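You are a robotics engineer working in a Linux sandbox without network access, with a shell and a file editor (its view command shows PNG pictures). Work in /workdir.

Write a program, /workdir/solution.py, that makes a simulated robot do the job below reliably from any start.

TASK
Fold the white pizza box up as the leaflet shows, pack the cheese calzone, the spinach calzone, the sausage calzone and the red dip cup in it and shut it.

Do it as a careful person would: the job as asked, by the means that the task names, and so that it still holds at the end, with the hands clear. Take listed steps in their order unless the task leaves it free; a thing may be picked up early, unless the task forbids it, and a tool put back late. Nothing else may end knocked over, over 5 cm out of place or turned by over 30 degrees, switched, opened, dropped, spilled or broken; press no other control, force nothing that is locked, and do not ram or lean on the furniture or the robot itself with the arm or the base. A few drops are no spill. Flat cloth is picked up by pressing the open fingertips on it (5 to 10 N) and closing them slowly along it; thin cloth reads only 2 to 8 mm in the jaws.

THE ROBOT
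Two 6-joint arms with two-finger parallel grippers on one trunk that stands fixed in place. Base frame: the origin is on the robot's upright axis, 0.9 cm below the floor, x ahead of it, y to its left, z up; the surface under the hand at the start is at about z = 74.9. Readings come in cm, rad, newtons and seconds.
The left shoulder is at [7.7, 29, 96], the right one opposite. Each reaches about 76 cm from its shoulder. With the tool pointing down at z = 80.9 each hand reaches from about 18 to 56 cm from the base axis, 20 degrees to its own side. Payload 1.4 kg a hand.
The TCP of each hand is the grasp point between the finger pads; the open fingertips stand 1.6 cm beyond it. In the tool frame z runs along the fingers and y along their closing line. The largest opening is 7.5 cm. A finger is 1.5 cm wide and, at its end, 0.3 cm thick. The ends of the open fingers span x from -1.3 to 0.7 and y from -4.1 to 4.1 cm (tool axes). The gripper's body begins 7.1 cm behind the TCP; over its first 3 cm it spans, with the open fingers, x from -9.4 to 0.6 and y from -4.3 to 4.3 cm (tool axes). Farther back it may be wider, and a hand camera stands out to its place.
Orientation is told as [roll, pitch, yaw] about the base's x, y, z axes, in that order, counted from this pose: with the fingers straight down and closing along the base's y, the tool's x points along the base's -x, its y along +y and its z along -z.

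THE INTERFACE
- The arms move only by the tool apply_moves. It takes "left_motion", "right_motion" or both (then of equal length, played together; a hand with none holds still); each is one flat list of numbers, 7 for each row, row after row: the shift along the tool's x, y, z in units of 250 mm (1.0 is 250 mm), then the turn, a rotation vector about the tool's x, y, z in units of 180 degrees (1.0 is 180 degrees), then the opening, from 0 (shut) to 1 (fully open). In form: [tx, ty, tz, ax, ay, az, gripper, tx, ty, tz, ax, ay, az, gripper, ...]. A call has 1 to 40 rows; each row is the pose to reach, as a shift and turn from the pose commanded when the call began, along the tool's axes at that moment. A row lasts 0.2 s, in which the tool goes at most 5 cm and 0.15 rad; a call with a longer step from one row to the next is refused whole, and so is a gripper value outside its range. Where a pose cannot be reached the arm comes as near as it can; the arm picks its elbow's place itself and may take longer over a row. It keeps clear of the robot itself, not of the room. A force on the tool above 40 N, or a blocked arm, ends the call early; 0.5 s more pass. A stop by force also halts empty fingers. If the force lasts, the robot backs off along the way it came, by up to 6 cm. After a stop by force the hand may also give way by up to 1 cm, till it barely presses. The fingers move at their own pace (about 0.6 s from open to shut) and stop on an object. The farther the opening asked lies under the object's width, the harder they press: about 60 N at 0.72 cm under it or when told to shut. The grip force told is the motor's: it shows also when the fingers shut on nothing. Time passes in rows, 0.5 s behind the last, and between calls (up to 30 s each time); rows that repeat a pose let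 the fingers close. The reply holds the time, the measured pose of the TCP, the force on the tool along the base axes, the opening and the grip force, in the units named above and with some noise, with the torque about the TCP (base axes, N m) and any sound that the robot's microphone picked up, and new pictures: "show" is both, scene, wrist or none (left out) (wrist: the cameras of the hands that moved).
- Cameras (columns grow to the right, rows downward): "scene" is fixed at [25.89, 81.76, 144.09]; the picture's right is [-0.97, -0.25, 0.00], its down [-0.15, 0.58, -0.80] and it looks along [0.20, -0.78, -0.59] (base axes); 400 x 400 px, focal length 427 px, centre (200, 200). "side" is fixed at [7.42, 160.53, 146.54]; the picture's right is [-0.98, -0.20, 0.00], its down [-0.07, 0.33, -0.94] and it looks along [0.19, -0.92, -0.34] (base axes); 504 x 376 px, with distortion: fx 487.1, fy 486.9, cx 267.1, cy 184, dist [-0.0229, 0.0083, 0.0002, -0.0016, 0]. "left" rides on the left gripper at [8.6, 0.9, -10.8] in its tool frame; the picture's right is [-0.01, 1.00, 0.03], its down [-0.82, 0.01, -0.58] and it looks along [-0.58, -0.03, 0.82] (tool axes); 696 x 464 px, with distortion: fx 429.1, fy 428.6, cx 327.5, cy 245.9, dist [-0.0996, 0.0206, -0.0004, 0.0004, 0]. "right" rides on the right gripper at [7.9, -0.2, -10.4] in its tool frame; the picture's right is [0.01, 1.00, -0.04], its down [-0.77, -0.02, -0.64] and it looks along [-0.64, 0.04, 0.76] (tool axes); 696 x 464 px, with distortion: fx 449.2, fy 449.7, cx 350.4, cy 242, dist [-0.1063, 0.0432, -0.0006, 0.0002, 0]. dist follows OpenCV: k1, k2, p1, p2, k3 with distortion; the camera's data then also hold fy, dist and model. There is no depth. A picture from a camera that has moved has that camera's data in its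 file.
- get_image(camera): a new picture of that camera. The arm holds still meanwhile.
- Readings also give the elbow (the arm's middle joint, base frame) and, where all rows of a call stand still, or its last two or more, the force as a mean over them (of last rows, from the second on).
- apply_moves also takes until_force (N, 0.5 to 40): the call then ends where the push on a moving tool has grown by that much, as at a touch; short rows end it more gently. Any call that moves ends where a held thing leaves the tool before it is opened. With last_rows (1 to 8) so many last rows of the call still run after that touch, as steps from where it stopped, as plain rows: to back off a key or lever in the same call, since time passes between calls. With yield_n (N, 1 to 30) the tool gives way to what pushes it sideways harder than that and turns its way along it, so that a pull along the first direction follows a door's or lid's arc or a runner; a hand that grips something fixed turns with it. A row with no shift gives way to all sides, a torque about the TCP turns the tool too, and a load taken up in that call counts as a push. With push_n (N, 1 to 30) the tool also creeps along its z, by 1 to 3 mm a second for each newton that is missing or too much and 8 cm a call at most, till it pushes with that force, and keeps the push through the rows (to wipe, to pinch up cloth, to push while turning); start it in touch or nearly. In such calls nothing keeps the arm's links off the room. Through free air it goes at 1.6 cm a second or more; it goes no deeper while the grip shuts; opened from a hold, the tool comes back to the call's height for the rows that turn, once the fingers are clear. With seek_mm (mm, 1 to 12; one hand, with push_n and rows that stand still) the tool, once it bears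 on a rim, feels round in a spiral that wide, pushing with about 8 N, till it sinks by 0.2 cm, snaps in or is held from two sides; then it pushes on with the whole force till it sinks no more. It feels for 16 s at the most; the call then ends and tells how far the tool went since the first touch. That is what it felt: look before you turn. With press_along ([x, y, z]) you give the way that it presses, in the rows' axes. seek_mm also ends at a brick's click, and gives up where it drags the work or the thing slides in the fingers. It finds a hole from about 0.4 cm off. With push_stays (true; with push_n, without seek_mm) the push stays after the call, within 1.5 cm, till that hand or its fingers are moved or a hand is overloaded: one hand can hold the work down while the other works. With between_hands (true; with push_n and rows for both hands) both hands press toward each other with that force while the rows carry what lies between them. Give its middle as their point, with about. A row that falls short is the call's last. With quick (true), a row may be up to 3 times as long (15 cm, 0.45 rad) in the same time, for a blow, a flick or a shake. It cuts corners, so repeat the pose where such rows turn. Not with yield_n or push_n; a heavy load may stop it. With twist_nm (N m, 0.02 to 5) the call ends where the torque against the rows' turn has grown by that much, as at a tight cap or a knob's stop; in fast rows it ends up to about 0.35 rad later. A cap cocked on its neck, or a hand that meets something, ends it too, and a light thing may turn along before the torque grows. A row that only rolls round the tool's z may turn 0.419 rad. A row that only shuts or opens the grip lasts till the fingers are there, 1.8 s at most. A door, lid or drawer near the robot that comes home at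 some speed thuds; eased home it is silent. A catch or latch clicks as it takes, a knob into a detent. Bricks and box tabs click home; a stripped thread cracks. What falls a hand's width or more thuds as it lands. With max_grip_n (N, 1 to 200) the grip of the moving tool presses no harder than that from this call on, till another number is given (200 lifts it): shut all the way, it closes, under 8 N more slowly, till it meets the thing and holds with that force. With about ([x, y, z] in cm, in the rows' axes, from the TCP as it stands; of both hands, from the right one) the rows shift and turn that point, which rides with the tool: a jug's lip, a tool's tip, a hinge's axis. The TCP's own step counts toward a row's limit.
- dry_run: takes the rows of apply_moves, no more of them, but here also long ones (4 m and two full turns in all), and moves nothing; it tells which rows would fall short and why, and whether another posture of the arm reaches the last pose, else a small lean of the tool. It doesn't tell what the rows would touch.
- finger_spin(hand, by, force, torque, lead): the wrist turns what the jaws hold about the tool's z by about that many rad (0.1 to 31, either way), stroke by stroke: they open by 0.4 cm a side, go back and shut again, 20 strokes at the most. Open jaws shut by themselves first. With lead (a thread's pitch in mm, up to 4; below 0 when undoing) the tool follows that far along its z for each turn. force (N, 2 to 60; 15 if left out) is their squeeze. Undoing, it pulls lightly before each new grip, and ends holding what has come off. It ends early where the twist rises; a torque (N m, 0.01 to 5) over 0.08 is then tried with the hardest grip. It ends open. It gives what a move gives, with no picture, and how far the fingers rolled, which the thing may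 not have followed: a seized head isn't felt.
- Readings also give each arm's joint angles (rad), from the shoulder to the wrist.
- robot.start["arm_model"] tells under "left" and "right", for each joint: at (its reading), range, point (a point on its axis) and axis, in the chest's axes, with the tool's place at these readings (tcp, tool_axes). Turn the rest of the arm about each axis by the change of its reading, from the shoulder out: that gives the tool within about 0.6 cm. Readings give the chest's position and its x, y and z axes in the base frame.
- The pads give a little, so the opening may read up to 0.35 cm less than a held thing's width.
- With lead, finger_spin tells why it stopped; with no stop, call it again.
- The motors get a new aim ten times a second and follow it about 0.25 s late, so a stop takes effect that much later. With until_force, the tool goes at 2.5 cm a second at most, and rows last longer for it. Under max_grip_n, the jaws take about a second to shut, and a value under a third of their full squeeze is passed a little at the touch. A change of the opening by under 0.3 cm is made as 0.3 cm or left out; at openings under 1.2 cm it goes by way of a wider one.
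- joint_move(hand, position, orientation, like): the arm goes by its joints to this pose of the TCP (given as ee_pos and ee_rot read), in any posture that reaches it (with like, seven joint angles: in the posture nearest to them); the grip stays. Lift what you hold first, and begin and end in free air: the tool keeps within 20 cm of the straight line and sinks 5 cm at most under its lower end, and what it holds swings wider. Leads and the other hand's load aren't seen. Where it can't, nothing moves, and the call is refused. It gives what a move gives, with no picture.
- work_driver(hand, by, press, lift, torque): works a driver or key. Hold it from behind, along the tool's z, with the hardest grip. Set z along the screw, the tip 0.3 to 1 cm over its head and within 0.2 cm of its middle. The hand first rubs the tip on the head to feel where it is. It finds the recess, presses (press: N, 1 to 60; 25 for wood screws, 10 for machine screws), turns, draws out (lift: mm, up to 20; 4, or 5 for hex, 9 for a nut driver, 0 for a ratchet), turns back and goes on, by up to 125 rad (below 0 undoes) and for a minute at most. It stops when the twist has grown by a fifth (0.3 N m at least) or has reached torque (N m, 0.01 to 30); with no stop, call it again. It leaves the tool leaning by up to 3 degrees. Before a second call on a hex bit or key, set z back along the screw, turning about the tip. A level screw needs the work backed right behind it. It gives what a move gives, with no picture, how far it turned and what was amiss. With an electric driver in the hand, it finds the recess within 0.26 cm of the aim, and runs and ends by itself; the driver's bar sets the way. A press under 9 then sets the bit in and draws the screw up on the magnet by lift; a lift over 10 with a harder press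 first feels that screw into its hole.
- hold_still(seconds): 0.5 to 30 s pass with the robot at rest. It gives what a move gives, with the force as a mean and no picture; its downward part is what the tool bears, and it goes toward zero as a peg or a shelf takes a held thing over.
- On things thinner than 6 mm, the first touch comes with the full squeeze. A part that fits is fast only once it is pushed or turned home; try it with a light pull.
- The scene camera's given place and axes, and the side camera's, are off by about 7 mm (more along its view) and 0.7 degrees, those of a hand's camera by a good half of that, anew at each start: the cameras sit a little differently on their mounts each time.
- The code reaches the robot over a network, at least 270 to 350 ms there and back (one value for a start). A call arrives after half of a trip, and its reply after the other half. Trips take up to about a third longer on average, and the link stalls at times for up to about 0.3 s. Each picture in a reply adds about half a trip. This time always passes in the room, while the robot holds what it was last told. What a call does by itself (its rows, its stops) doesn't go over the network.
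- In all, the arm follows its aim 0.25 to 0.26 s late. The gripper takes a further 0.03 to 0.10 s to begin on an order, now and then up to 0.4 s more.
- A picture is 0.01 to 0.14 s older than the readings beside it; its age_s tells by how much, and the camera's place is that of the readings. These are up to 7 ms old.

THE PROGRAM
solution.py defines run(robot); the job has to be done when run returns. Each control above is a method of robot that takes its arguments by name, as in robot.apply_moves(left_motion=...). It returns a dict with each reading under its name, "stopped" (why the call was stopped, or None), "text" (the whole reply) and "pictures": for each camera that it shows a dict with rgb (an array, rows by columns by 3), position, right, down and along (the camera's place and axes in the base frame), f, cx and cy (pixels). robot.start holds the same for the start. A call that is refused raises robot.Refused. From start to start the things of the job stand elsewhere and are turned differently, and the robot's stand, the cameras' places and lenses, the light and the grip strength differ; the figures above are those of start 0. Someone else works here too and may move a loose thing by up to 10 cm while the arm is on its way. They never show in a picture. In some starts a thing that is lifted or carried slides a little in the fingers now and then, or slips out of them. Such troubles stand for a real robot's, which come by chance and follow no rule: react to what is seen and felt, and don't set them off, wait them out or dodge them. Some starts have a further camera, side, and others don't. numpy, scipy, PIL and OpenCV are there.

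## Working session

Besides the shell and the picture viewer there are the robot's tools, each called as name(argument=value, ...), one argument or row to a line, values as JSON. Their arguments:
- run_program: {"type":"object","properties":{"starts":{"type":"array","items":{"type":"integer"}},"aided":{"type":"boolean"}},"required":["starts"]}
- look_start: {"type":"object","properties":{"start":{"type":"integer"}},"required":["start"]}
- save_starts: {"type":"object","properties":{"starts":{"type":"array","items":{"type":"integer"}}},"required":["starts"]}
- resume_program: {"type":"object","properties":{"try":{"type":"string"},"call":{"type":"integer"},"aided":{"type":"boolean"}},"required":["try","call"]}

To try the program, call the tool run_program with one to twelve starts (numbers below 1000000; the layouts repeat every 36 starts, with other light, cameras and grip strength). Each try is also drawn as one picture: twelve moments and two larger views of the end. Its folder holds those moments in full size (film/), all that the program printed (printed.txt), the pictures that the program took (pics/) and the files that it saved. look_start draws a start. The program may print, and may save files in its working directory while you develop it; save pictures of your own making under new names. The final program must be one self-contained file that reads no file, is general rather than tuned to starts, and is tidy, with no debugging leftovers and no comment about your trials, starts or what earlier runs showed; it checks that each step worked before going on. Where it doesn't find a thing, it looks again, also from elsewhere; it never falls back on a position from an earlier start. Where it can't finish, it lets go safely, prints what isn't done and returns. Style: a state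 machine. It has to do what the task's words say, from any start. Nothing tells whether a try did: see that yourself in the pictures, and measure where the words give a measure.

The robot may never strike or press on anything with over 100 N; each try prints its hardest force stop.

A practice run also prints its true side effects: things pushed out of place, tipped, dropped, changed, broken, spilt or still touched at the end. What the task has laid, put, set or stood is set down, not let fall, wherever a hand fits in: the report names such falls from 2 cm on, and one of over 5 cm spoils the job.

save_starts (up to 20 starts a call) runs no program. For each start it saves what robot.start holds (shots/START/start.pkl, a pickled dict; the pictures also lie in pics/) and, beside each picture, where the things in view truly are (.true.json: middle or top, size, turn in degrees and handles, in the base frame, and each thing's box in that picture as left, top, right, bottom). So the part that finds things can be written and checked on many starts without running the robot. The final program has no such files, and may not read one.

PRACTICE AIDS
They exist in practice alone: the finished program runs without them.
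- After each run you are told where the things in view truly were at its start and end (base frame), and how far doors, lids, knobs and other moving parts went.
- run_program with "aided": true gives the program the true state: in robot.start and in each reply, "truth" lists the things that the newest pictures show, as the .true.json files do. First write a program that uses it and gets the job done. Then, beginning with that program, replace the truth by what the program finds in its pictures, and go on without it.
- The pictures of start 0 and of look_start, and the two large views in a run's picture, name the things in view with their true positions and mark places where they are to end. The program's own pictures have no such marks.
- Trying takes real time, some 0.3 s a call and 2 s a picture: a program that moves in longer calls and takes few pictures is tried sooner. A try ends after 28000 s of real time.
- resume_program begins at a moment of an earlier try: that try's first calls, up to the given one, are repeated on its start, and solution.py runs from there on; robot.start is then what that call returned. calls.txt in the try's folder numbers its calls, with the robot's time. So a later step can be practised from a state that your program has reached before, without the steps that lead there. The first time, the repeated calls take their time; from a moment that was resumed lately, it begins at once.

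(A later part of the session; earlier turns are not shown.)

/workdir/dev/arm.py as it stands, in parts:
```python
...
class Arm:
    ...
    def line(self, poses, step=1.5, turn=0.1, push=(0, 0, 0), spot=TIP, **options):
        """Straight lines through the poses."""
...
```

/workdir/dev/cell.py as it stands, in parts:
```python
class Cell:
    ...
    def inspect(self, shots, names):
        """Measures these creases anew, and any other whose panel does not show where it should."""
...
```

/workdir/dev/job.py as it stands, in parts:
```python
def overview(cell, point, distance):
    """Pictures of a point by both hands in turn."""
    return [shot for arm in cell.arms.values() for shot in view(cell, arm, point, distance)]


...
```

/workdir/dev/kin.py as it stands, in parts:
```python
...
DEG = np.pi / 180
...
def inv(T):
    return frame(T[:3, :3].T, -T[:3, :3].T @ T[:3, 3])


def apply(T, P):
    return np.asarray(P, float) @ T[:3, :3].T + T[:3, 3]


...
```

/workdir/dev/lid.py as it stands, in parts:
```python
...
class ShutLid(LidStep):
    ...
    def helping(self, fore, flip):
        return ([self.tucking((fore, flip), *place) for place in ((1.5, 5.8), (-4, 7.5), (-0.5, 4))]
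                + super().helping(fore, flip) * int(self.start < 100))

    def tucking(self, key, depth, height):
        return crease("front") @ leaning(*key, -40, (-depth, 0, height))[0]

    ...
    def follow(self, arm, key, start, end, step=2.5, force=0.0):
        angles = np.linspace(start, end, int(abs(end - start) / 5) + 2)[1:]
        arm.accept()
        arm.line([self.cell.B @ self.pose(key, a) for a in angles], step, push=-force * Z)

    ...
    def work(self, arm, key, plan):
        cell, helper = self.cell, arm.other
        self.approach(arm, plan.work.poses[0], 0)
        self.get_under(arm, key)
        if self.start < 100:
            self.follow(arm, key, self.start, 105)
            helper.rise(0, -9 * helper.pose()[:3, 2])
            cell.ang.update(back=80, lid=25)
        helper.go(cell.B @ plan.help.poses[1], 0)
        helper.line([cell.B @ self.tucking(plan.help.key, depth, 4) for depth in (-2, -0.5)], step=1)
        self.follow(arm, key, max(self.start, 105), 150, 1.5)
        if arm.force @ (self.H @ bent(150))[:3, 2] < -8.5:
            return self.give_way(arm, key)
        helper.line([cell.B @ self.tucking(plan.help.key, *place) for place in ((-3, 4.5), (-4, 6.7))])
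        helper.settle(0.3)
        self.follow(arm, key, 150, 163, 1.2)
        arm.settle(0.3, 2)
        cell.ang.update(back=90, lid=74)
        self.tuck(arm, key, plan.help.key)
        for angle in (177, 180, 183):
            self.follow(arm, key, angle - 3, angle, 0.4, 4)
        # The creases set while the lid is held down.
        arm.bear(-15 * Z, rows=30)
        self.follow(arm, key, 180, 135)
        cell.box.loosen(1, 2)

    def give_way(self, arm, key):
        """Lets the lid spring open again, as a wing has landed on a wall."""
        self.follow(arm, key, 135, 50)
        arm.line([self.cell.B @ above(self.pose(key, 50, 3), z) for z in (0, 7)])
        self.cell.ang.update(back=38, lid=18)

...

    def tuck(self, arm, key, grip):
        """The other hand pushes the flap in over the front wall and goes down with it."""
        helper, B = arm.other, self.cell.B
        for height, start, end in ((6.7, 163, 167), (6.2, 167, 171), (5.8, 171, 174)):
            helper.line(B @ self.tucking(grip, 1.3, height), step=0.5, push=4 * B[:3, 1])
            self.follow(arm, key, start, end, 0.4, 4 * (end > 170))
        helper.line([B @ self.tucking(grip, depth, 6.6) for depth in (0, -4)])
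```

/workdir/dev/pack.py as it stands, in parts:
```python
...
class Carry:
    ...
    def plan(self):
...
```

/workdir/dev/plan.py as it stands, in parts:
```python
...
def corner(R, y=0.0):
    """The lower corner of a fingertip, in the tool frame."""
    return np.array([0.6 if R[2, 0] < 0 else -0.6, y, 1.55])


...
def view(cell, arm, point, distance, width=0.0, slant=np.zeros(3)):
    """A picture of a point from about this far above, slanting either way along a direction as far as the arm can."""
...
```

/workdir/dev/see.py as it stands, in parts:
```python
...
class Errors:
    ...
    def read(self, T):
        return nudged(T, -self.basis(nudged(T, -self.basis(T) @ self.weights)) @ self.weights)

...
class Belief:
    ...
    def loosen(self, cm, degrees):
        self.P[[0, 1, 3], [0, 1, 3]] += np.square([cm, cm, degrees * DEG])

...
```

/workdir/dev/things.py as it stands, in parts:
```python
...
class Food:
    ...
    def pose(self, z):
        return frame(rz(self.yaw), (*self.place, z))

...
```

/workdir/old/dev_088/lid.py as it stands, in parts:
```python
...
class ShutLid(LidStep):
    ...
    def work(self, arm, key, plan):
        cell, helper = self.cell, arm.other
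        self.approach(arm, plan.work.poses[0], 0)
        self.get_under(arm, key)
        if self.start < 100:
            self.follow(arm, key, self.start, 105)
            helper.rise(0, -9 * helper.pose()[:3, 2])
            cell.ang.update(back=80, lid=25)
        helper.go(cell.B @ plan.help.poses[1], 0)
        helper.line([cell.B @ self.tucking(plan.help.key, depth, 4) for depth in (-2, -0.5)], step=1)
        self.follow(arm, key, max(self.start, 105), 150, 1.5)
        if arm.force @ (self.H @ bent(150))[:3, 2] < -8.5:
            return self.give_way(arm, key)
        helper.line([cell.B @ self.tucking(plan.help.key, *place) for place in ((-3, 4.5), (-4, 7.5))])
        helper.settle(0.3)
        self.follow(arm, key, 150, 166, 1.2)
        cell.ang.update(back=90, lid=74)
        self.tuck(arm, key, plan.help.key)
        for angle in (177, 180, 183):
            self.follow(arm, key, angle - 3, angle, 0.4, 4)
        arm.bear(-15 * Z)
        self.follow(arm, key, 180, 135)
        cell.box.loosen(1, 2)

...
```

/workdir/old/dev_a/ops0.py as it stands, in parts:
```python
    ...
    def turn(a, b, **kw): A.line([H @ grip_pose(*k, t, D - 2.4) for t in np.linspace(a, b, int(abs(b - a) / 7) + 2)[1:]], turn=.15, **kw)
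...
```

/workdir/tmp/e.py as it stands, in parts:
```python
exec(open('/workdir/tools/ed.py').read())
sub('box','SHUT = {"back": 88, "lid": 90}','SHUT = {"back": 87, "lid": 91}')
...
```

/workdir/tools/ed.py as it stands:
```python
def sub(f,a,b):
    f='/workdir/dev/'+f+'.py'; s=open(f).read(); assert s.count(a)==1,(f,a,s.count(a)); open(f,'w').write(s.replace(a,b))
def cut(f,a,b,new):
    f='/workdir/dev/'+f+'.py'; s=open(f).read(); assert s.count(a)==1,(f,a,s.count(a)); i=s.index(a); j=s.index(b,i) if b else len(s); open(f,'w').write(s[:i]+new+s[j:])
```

View /workdir/tmp/a.png

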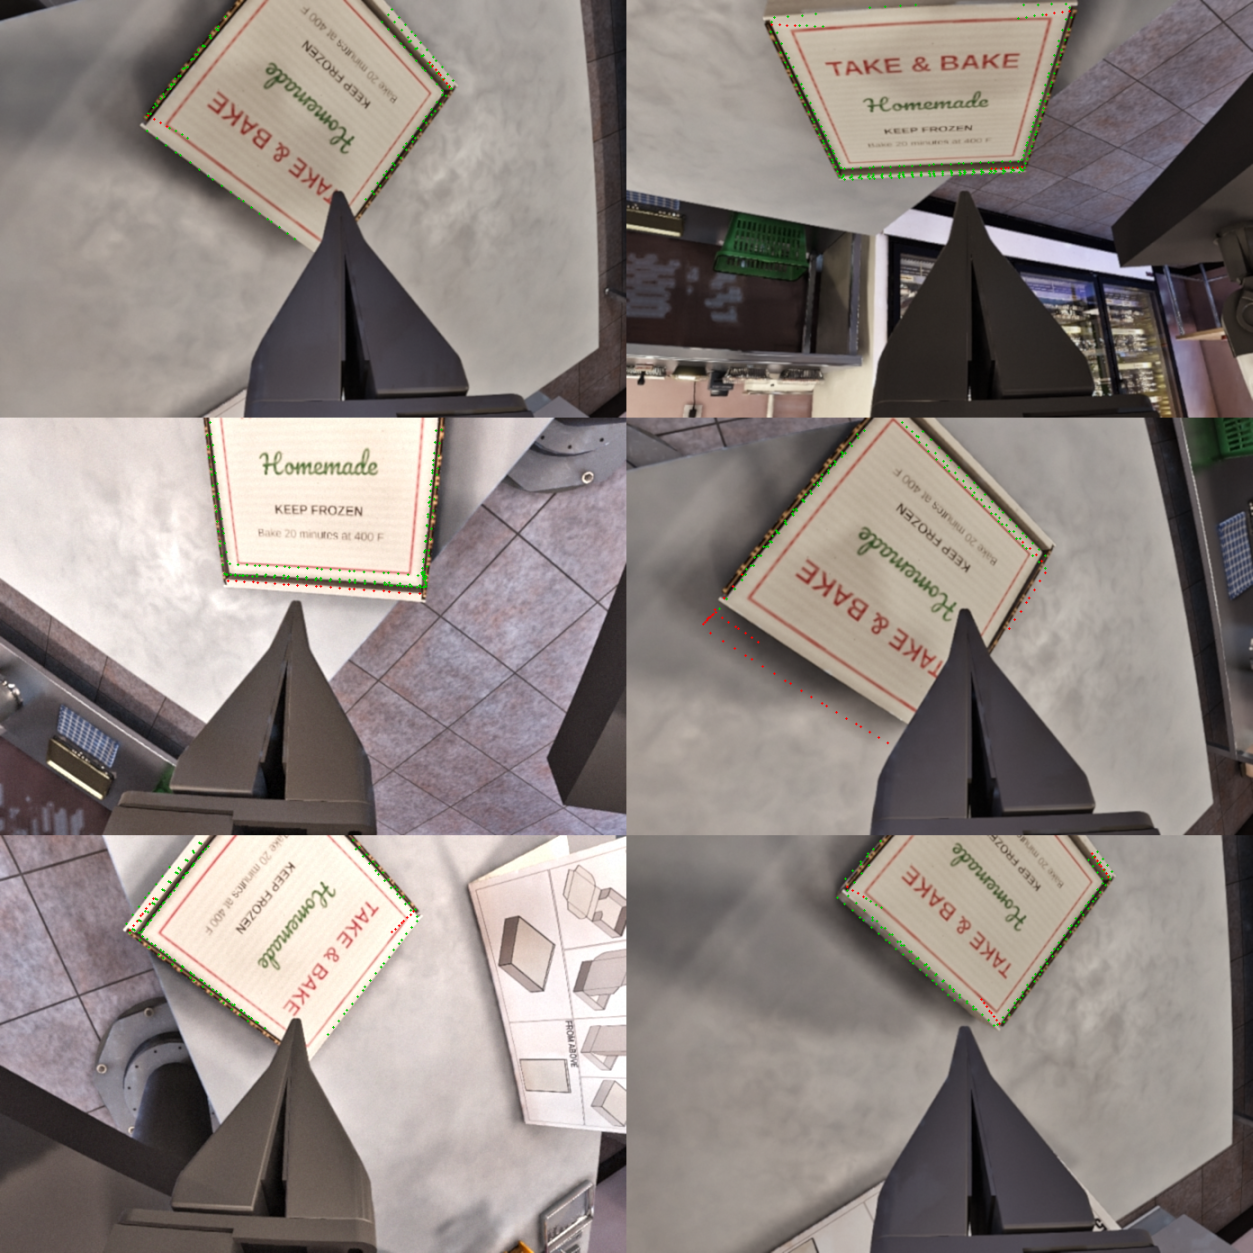

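```bash
cd /workdir && python3 - <<'E'
exec(open('/workdir/tools/ed.py').read())
cut('lid','    def tuck(self, arm, key, grip):',None,'''    def felt_slope(self, arm):
        """The lid's slope as the fingers that rest on it tell it."""
        T = arm.pose()
        _, y, z = apply(inv(self.cell.B) @ T, corner(T[:3, :3]))
        return 180 - np.arctan2(z - 5.6, 10.66 - y) / DEG

    def tuck(self, arm, key, grip):
        """The other hand pushes the flap in over the front wall and goes down with it; tells whether it went in."""
        helper, B, before, deeper = arm.other, self.cell.B, 0, 0
        for _ in range(8):
            slope = self.felt_slope(arm)
            if slope > 171.5:
                break
            deeper = min(deeper + 0.4, 1.2) * (slope < before + 1)
            depth, height = (np.interp(slope, (160, 170), ends) for ends in ((1.9, 1.1), (8.2, 5.8)))
            helper.line(B @ self.tucking(grip, depth + deeper, height), step=0.5, push=4 * B[:3, 1])
            self.follow(arm, key, slope, slope + 3, 0.4, 3)
            before = slope
        tucked = self.felt_slope(arm) > 170
        if not tucked:
            self.follow(arm, key, 163, 152, 1)
        helper.line([B @ self.tucking(grip, depth, 6.6) for depth in (0, -4)])
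        return tucked
''')
sub('lid','''for place in ((-3, 4.5), (-4, 6.7))])''','''for place in ((-3, 4.5), (-4, 7.5))])''')
sub('lid','''        self.tuck(arm, key, plan.help.key)
''','''        if not self.tuck(arm, key, plan.help.key):
            return self.give_way(arm, key)
''')
sub('lid','''"""Lets the lid spring open again, as a wing has landed on a wall."""''','''"""Lets the lid spring open again, as a wing or the flap has landed on a wall."""''')
sub('lid','((1.5, 5.8), (-4, 7.5), (-0.5, 4))','((2, 6), (-4, 7.5), (-0.5, 4))')
sub('job','''        cell.box.loosen(1, 2)
        cell.inspect(overview(cell, apply(cell.B, (0, -5, 5)), 36), ["lid"])''','''        cell.box.loosen(0.4, 1)
        cell.inspect(overview(cell, apply(cell.B, (0, -1, 5)), 42, cell.B[:3, 1]), ["lid"])''')
sub('job','''def overview(cell, point, distance):
    """Pictures of a point by both hands in turn."""
    return [shot for arm in cell.arms.values() for shot in view(cell, arm, point, distance)]''','''def overview(cell, point, distance, slant=np.zeros(3)):
    """Pictures of a point by both hands in turn."""
    return [shot for arm in cell.arms.values() for shot in view(cell, arm, point, distance, slant=slant)]''')
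E
cat dev/pack.py dev/things.py
```

```text
# Places in the box (x, y, turn). At each, the inner finger comes down beside the end of the one before it.
SLOTS = [(-3.1, -5.0, 0), (5.1, -3.1, 90), (3.1, 5.5, 180), (-5.1, 3.3, 270)]


@functools.cache
def grasps(kind):
    """Poses of the hand in the frame of a piece of food, with their costs."""
    if kind == "cup":
        choices = itertools.product(range(0, 360, 20), [0], range(-45, 41, 5), (0, -5, 5), [0])
    else:
        choices = itertools.product((0, 180), (0, -7, 7, -14, 14), range(-45, 41, 5), (0, -5, 5), (0, -1.2, 1.2))
    out, hand = {}, hand_spheres(7.5)
    for turn, skew, tilt, cant, along in choices:
        R = rz((turn + skew) * DEG) @ rot(X * cant * DEG) @ rot(Y * tilt * DEG) @ DOWN
        low = hand[:, :3] @ R[2] - hand[:, 3]
        if low[hand[:, 2] < -2.5].min() > low.min() + 0.4 and not (skew and along):
            T = frame(R, (along - 0.9 * R[0, 2], -0.9 * R[1, 2], 0.3 * (not cant) - low.min()))
            out[turn, skew, tilt, cant, along] = T, 0.012 * abs(skew) + 0.004 * abs(tilt) + 0.17 * abs(cant) + 0.2 * abs(along)
    return out


def slot_of(cell, food):
    """The nearest place in the box, and how far off it the food lies."""
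    off = np.linalg.norm(np.array(SLOTS)[:, :2] - food.within(cell.B), axis=1)
    return off.argmin(), off.min()


def packed(cell, food):
    """Whether a piece of food lies in the box, clear of where the lid's wings and flap come down."""
    S = moved(inv(cell.B), food.spheres(0))
    return (np.abs(S[:, :2] - (0, 0.3)).max(1) + S[:, 3]).max() < 9.9


def slot_targets(cell, food):
    """The free places in the box, as (cost, pose in the box frame)."""
    taken = {slot_of(cell, f)[0] for f in cell.food if f is not food and cell.in_box(f)}
    if food.kind == "cup":
        return [(0, level(*slot, CARD / 2) @ level(-2, 0, turn))
                for k, slot in enumerate(SLOTS) if k not in taken for turn in range(0, 360, 30)]
    return [((0.1 + 0.15 * flipped) * ((k + 1) % 4 not in taken), level(*slot, CARD / 2) @ level(0, 0, 180 * flipped))
            for k, slot in enumerate(SLOTS) if k not in taken for flipped in (0, 1)]


def relay_targets(cell, cost):
    """Places on the open lid and on the base, where food can be taken up again with another grasp or by the other hand."""
    free = [21, 25] * (not any(map(cell.on_lid, cell.food))) + [3] * (not any(map(cell.on_blank, cell.food)))
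    return [(cost + 0.001 * abs(turn % 180 - 90), level(0, y, turn, CARD / 2)) for y in free for turn in range(0, 360, 30)]


def awkward(cell, P):
    """The cost of food lying at these places, too far from the shoulders or too near them."""
    reach = np.min([np.linalg.norm(P - arm.chain.base[:2], axis=-1) for arm in cell.arms.values()], 0)
    return 0.03 * np.maximum(np.abs(reach - 37) - 7, 0) + 0.04 * np.maximum(29 - P[..., 0], 0)


def aside_targets(cell, food, station):
    """Free places on the table, out of the way of the box as it goes to a station and is worked on there."""
    swept = moved(np.array([between(cell.B, station, t) for t in (0, 0.5, 1)]), outline_spheres({})).reshape(-1, 4)
    others = np.vstack([f.spheres(cell.table) for f in cell.food if f is not food] + [swept[:1]])
    poses = np.array([level(x, y, turn, cell.table) for x in range(24, 64, 3) for y in range(-51, 61, 3)
                      for turn in range(0, 180, 30) if np.hypot(*food.place - (x, y)) < 45])
    S = moved(poses, BODY[food.kind][::2])
    on_blank = Blocks(list(box_blocks(station, {}).values()) + list(box_blocks(cell.B, {}).values())).gap(S)
    free = np.min([on_blank - 2.2, gap_between(S, swept) - 2, gap_between(S, others) - 2.5,
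                   Blocks([cell.leaflet]).gap(S) - 8, cell.inland(S[..., :3]).min(1) - 3], 0)
    cost = 0.04 * np.maximum(8 - on_blank, 0) + awkward(cell, poses[:, :2, 3])
    cost += 0.002 * np.linalg.norm(poses[:, :2, 3] - food.place, axis=1)
    return [(cost[k], inv(cell.B) @ poses[k] @ level(0, 0, turn))
            for k in [k for k in np.argsort(cost) if free[k] > 0][:90] for turn in (0, 180)]


class Carry:
    """Takes a piece of food to the best of some targets, each given as (cost, pose in the box frame)."""

    LOOK = shift(3, 0, -9)
    changes = ()

    def __init__(self, cell, food, targets):
        self.cell, self.food, self.targets = cell, food, targets
        self.tried = cell.tried[food]
        self.score, self.ease, self.choice = -9.0, -9.0, None
        self.plan()

    def plan(self):
        cell, table = self.cell.without(self.food), grasps(self.food.kind)
        source = inv(cell.B) @ self.food.pose(cell.table)
        picks = Ways(table, lambda *key: table[key][1],
                     lambda *key: [source @ T for T in (table[key][0] @ self.LOOK, table[key][0], above(table[key][0], 8))],
                     7.5, margin=-0.5 if cell.in_box(self.food) else 0.3)
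        for arm in cell.arms.values():
            found = {pick.key: pick for pick in picks.rank(cell, arm, cell.B, self.tried) if not pick.blockers}
            self.ease = max([self.ease] + [pick.score for pick in found.values()])
            found = dict(itertools.islice(found.items(), len(self.targets) and 2000 // len(self.targets) + 1))
            puts = found and Ways([(*key, n) for key in found for n in range(len(self.targets))],
                                  lambda *key: 1 - found[key[:-1]].score + self.targets[key[-1]][0],
                                  lambda *key: [above(self.targets[key[-1]][1], z) @ table[key[:-1]][0] for z in (8, 0)],
                                  6, margin=-1).rank(cell, arm, cell.B)
            if puts and puts[0].score > self.score:
                self.score, self.choice = puts[0].score, puts[0]

    def perform(self):
        cell, food, arm = self.cell, self.food, self.choice.arm
        cell.park(arm.other)
        grasp, expected = grasps(food.kind)[self.choice.key[:-1]][0], food.pose(cell.table)
        arm.go(expected @ grasp @ self.LOOK, 7.5, show="wrist")
        food.doubt += 1
        cell.watch()
        if food.kind == "cup":
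            food.yaw = yaw_of(expected)
        distance, angle = apart(food.pose(cell.table), expected)
        if food in cell.food and distance < 2 and angle < 0.2:
            self.tried.append((arm.name, self.choice.key[:-1]))
            self.bring(arm, self.pick(arm, grasp))

    def bring(self, arm, held):
        """Sets the food down at its target or, if the box is no longer there, where it came from."""
        cell, target = self.cell, self.targets[self.choice.key[-1]][1]
        arm.go(cell.B @ above(target, 8) @ held, show="wrist")
        try:
            cell.confirm_box()
        except Fault:
            arm.go(self.food.pose(cell.table + 8) @ held)
            self.put(arm, held, self.food.pose(cell.table + CARD))
            raise
        self.put(arm, held, cell.B @ target)

    def pick(self, arm, grasp):
        """Takes the food low down with a light grip; gives the hand's pose in the food's frame."""
        cell, food = self.cell, self.food
        T = food.pose(cell.table) @ grasp
        arm.line(above(T, 3.2))
        arm.settle(0.2)
        arm.line(above(T, 0.3), step=0.8)
        arm.settle(0.2)
        touch_down(arm, T, TIP)
        floor = lowest(moved(arm.pose(), finger_spheres(7.5))) + 0.1
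        # The hand keeps a height best when it comes to it from above.
        T = food.pose(floor) @ grasp
        arm.line([above(T, 2), T], step=0.8)
        for _ in range(2):
            high = (arm.pose() - T)[2, 3]
            if high > 0.15:
                arm.line(above(arm.target(), -high))
        arm.send([arm.slack()], 0, 10, max_grip_n=4)
        self.feel(arm)
        held = inv(food.pose(floor)) @ arm.pose()
        held[:2, 3] += held[:2, 1] * ((grasp - held)[:2, 3] @ held[:2, 1])
        cell.food.remove(food)
        arm.burden = moved(inv(held), BODY[food.kind])
        arm.line(above(T, 7.5 if cell.on_blank(food) else 3), step=0.8)
        self.feel(arm)
        return held

    def feel(self, arm):
        if not 3.2 < arm.width < 6.3:
            raise Fault(f"the {self.food.kind} is not between the fingers")

    def put(self, arm, held, target):
        cell, food = self.cell, self.food
        arm.line(above(target, np.clip((arm.target() - target @ held)[2, 3] - 0.8, 2, 6.8)) @ held)
        arm.settle(0.4)
        arm.line(target @ held, step=0.8)
        arm.settle(0.3, 2)
        self.feel(arm)
        arm.jaws(min(7.5, arm.width + 1.2), max_grip_n=200, loose=True)
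        food.put(arm.pose() @ inv(held))
        cell.food.append(food)
        arm.burden = arm.burden[:0]
        self.tried.clear()
        arm.rise(9, show="wrist")
        cell.study()
        cell.watch()
        if food.doubt > 0.6:
            cell.watch(view(cell, arm, target[:3, 3], 30))


def strokes(cell, food):
    """The best of the free ways to slide a piece of food, as {(direction, length): cost}."""
    blocks, out = Blocks([cell.leaflet] + cell.without(food).things()), {}
    for turn, length in itertools.product(range(0, 360, 20), (6, 11, 17)):
        path = food.spheres(cell.table) + np.linspace(0, length, 7)[:, None, None] * np.r_[rz(turn * DEG) @ X, 0]
        gap = np.minimum(blocks.gap(path), cell.inland(path[..., :3]).min(1) - 3)
        gain = awkward(cell, food.place) - awkward(cell, path[-1, :, :2].mean(0))
        if gain > -0.05 and (gap[1:] > min(gap[0] - 0.2, 2)).all():
            out[turn, length] = 0.05 * max(6 - gap[-1], 0) + 0.016 * length - 2 * gain
    return dict(sorted(out.items(), key=lambda item: item[1])[:12])


class Rake:
    """Slides a piece of food that lies where it cannot be grasped, with the shut fingers set down behind it."""

    STANCES = stances((0, 15, 30, 42, 51, 58), 30)
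    changes = ()

    def __init__(self, cell, food):
        self.cell, self.food, self.tried = cell, food, cell.tried["Rake", "food"]
        costs, body = strokes(cell, food), food.spheres(0) - (*food.place, 0, 0)
        along = {turn: rz(turn * DEG) @ X for turn, _ in costs}
        rear = {turn: (body[:, 3] - body[:, :3] @ a)[np.abs(body[:, :3] @ cross(Z, a)) < 1.5].max() for turn, a in along.items()}
        # A stroke is made with the tips trailing; the flatter the fingers lie, the more they may rest on the food.
        keys = [(turn, length, behind, *stance) for turn, length in costs for stance, R in self.STANCES.items()
                for behind, flat in ((1.5, -0.1), (0.3, 0.6), (-0.8, 0.7)) if -R[:, 2] @ along[turn] > flat]

        def poses(turn, length, behind, *stance):
            R, a = self.STANCES[stance], along[turn]
            height = max(0, 2 + (behind + 1.3) * R[2, 2] / max(-R[:, 2] @ a, 0.05))
            T = inv(cell.B) @ placed(R, (*food.place, cell.table + height) - (rear[turn] + behind) * a)
            return [shift(*(s * a + z * Z) @ cell.B[:3, :3]) @ T for s, z in ((0, 4), (0, 0), (length + 1, 0), (length, 6))]

        ways = keys and Ways(keys, lambda turn, length, behind, *_: costs[turn, length] + 0.25 * (1.5 - behind), poses, 0, margin=0.3)
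        choices = [c for arm in cell.arms.values() if ways for c in ways.rank(cell.without(food), arm, cell.B, self.tried)]
        self.choice = max((c for c in choices if not c.blockers), key=lambda c: c.score, default=None)

    def perform(self):
        cell, food, arm = self.cell, self.food, self.choice.arm
        (turn, length), start = self.choice.key[:2], np.r_[food.place, cell.table]
        along, (hover, low) = rz(turn * DEG) @ X, cell.B @ self.choice.poses[:2]
        food.doubt += 1
        cell.watch(view(cell, arm, start, 32))
        if food not in cell.food or np.linalg.norm(food.place - start[:2]) > 1:
            return
        self.tried.append((arm.name, self.choice.key))
        cell.park(arm.other)
        arm.go(hover, 0)
        arm.settle(0.3)
        arm.line(low, step=0.8)
        arm.bear(-2.5 * Z)
        arm.nudge((length + 1) * along, 0.8, push=2 * along - 2 * Z, loose=True)
        arm.rise(6, -along)
        food.put(shift(*length * along) @ food.pose(0))
        cell.watch(view(cell, arm, start + 0.6 * length * along, 38))
def _arc(a, b, y, z, end):
    t = np.linspace(0, end, 17)
    return np.c_[a * np.cos(t), y + b * np.sin(t), z + 0 * t]


# For each kind: points that span its coloured part, and the mix of log colours that is 1 on it and 0 on the table.
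LOOKS = {"calzone": (np.r_[_arc(5.4, 5.3, -2.6, 0.3, np.pi), _arc(3.6, 2.6, -1.8, 1.8, np.pi)], (1.5, 3.5, -5.0)),
         "cup": (_arc(2.35, 2.35, 0, 2.6, 2 * np.pi), (2.2, -2.2, 0.0))}
BODY = {"calzone": np.array([(x, y, 1.05, 1.05) for y, end, n in ((-1.6, 4.2, 5), (0.1, 3.2, 4), (1.5, 1.0, 2))
                             for x in np.linspace(-end, end, n)]),
        "cup": np.c_[_arc(1.45, 1.45, 0, 1.3, 2 * np.pi)[1::2], [1.35] * 8]}
WANTED = {"calzone": 3, "cup": 1}


class Map:
    """A picture laid out on a level, in squares of 0.3 cm, as far as it shows that level."""

    STEP, LOW = 0.3, np.array([6.0, -66.0])
    GRID = np.stack(np.meshgrid(np.arange(6, 96, STEP), np.arange(-66, 78, STEP)), -1)

    def __init__(self, shot, z, blocks):
        shot = copy.copy(shot)
        shot.hidden = shot.hidden.copy()
        for block in blocks:
            shot.hide_block(*block)
        self.eye = shot.T[:3, 3] - (0, 0, z)
        uv = shot.project(np.dstack([self.GRID, np.full(self.GRID.shape[:2], z)]))
        steep = np.linalg.norm(self.GRID - self.eye[:2], axis=-1) < 2.0 * self.eye[2]
        self.shown = (shot.inside(uv) & (sample(shot.hidden, uv) < 0.01) & steep).astype(np.float32)
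        self.colour = np.log(sample(cv2.GaussianBlur(shot.rgb, (0, 0), 0.8), uv) + np.float32(15))

    def at(self, image, P):
        return sample(image, ((P - self.LOW) / self.STEP).reshape(-1, *P.shape[-2:])).reshape(P.shape[:-1])

    def silhouette(self, points):
        """Points round the outline that a solid shows on the level, and their outward normals."""
        flat = self.eye[:2] + (points - self.eye)[:, :2] * (self.eye[2] / (self.eye[2] - points[:, 2:]))
        hull = cv2.convexHull(flat.astype(np.float32))[:, 0] @ (1, 1j)
        hull = np.r_[hull, hull[0]]
        run = np.r_[0, np.cumsum(np.abs(np.diff(hull)))]
        rim = np.interp(np.linspace(0, run[-1], 40, endpoint=False), run, hull)
        normal = np.exp(1j * np.angle((np.roll(rim, 1) - np.roll(rim, -1)) * 1j))
        return np.c_[rim.real, rim.imag], np.c_[normal.real, normal.imag]

    def tint(self, kind):
        v = self.colour @ np.float32(LOOKS[kind][1])
        plain = np.median(v[self.shown > 0]) if self.shown.any() else 0
        v = np.where(self.shown > 0, v - plain, 0)
        around = cv2.medianBlur(np.clip(v[::3, ::3] * 60 + 128, 0, 255).astype(np.uint8), 29) / np.float32(60) - 128 / 60
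        v = v - cv2.resize(around, v.shape[::-1])
        full = np.maximum(0.7 * cv2.dilate(cv2.blur(v, (3, 3)), np.ones((7, 7))), 0.8)
        return np.clip(1.3 * v / full - 0.3, 0, 1) * self.shown

    def fit(self, kind, tint, place):
        """The piece of food of this kind that best explains the tinted patch near a place."""
        yaw = 0.0
        for reach, step, turn in ((3.6, 0.6, 15), (0.75, 0.25, 4), (0.3, 0.1, 1.5)):
            moves = np.array(list(itertools.product(np.arange(-reach, reach + 0.01, step), repeat=2)))[:, None]
            trials = []
            for a in yaw + turn * DEG * np.array([0] if kind == "cup" else range(24) if reach > 1 else range(-3, 4)):
                rim, normal = self.silhouette(apply(frame(rz(a), (*place, 0)), LOOKS[kind][0]))
                shown = self.at(self.shown, rim + moves + 0.4 * normal) * self.at(self.shown, rim + moves - 0.4 * normal)
                step_up = sum(w * self.at(tint, rim + moves + d * normal)
                              for d, w in ((-0.7, 0.4), (-0.15, 0.6), (0.45, -0.5), (0.8, -0.5)))
                score = (step_up * shown).sum(1) / (0.8 * shown.sum(1) + 8)
                k = score.argmax()
                trials.append((score[k], shown[k].mean(), a, place + moves[k, 0]))
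            score, shown, yaw, place = max(trials, key=lambda t: t[0])
        far = np.linalg.norm(np.r_[place, 0] - self.eye)
        return Food(kind, place, yaw, 0.008 * far ** 2 / self.eye[2] + 1.5 * (1 - shown), score * (shown > 0.55))

    def food(self):
        found = []
        for kind in LOOKS:
            tint = self.tint(kind)
            full = cv2.GaussianBlur(tint, (0, 0), 1.4 / self.STEP)
            for _ in range(8):
                k = np.unravel_index(full.argmax(), full.shape)
                if full[k] < 0.45:
                    break
                found.append(self.fit(kind, tint, self.GRID[k]))
                cv2.circle(full, (int(k[1]), int(k[0])), int(4.5 / self.STEP), 0, -1)
        found = sorted((f for f in found if f.score > 0.6), key=lambda f: -f.score)
        return [f for k, f in enumerate(found) if all(f.off(g) > 3.5 for g in found[:k])]

    def lacks(self, food):
        """Whether the picture shows that this piece of food is no longer there."""
        rim, normal = self.silhouette(apply(food.pose(0), LOOKS[food.kind][0]))
        return self.at(self.shown, rim).mean() > 0.9 and self.at(self.tint(food.kind), rim - 1.2 * normal).mean() < 0.35


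class Food:
    def __init__(self, kind, place, yaw, doubt, score):
        self.kind, self.place, self.yaw, self.doubt, self.score = kind, place, yaw, doubt, score
        # What it costs a plan that this piece has to be taken out of the way.
        self.toll = 0.12

    def off(self, other):
        return np.linalg.norm(self.place - other.place)

    def pose(self, z):
        return frame(rz(self.yaw), (*self.place, z))

    def within(self, T):
        return apply(inv(T), np.r_[self.place, 0])[:2]

    def spheres(self, z):
        return moved(self.pose(z), BODY[self.kind])

    def put(self, T):
        self.place, self.yaw, self.doubt = T[:2, 3], yaw_of(T), 1.0


def find_edges(maps, middle):
    """Frames (x inward) on the table's near edge, on its left edge and on the middle of the leaflet's foot."""
    rise, edge, count = 0, 0, 1
    for m in maps:
        shown = cv2.erode(m.shown, np.ones((7, 7)))
        smooth = cv2.GaussianBlur(m.colour, (0, 0), 1.2)
        g = cv2.Sobel(smooth, cv2.CV_32F, 1, 0) + 1j * cv2.Sobel(smooth, cv2.CV_32F, 0, 1)
        light = g.mean(-1)
        doubled = light ** 2 + 8 * ((g - light[..., None]) ** 2).sum(-1)
        rise = rise + shown * light / (np.abs(light) + 0.5)
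        edge = edge + shown * doubled / (np.abs(doubled) + 0.06)
        count = count + shown
    turns, depth, along = np.arange(-36, 36.1, 0.75) * DEG, np.arange(-42, 62, 0.3), np.arange(-66, 66, 0.6)

    def scan(field, order, a):
        """The field's part across lines of this direction, by depth beyond the middle and place along them."""
        P = (middle @ (1, 1j) + np.exp(1j * a) * (depth[:, None] + 1j * along))
        image = np.pad((field / count * np.exp(-1j * order * a)).real[1:-1, 1:-1], 1).astype(np.float32)
        return maps[0].at(image, np.stack([P.real, P.imag], -1))

    def best(scores, angles):
        a, d, s = np.unravel_index(np.argmax(scores), np.shape(scores))
        return frame(rz(angles[a]), (*middle, 0)) @ shift(depth[d], along[s] * (np.shape(scores)[2] > 1), 0)

    nears = np.array([scan(edge, 2, a).sum(1) * (depth < -6) for a in turns])
    lefts = np.array([scan(edge, 2, a + np.pi / 2).sum(1) * (depth > 18) for a in turns])
    k = (nears.max(1) + lefts.max(1)).argmax()
    # A near edge that does not show clearly lies under the robot's trunk.
    square, hidden = turns[k], 22 * (np.abs(depth + middle[0] - 14) < 0.3)
    near = best(np.maximum(nears[k], hidden)[None, :, None], [square])
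    left = best(lefts[k][None, :, None], [square + np.pi / 2])
    turns, behind = square + turns[np.abs(turns) < 0.28], np.outer((depth > 12) & (depth < 42), np.abs(along) < 27)
    foot = best([cv2.blur(scan(rise, 1, a), (70, 1)) * behind for a in turns], turns)
    return near, left @ frame(rz(np.pi)), foot
```

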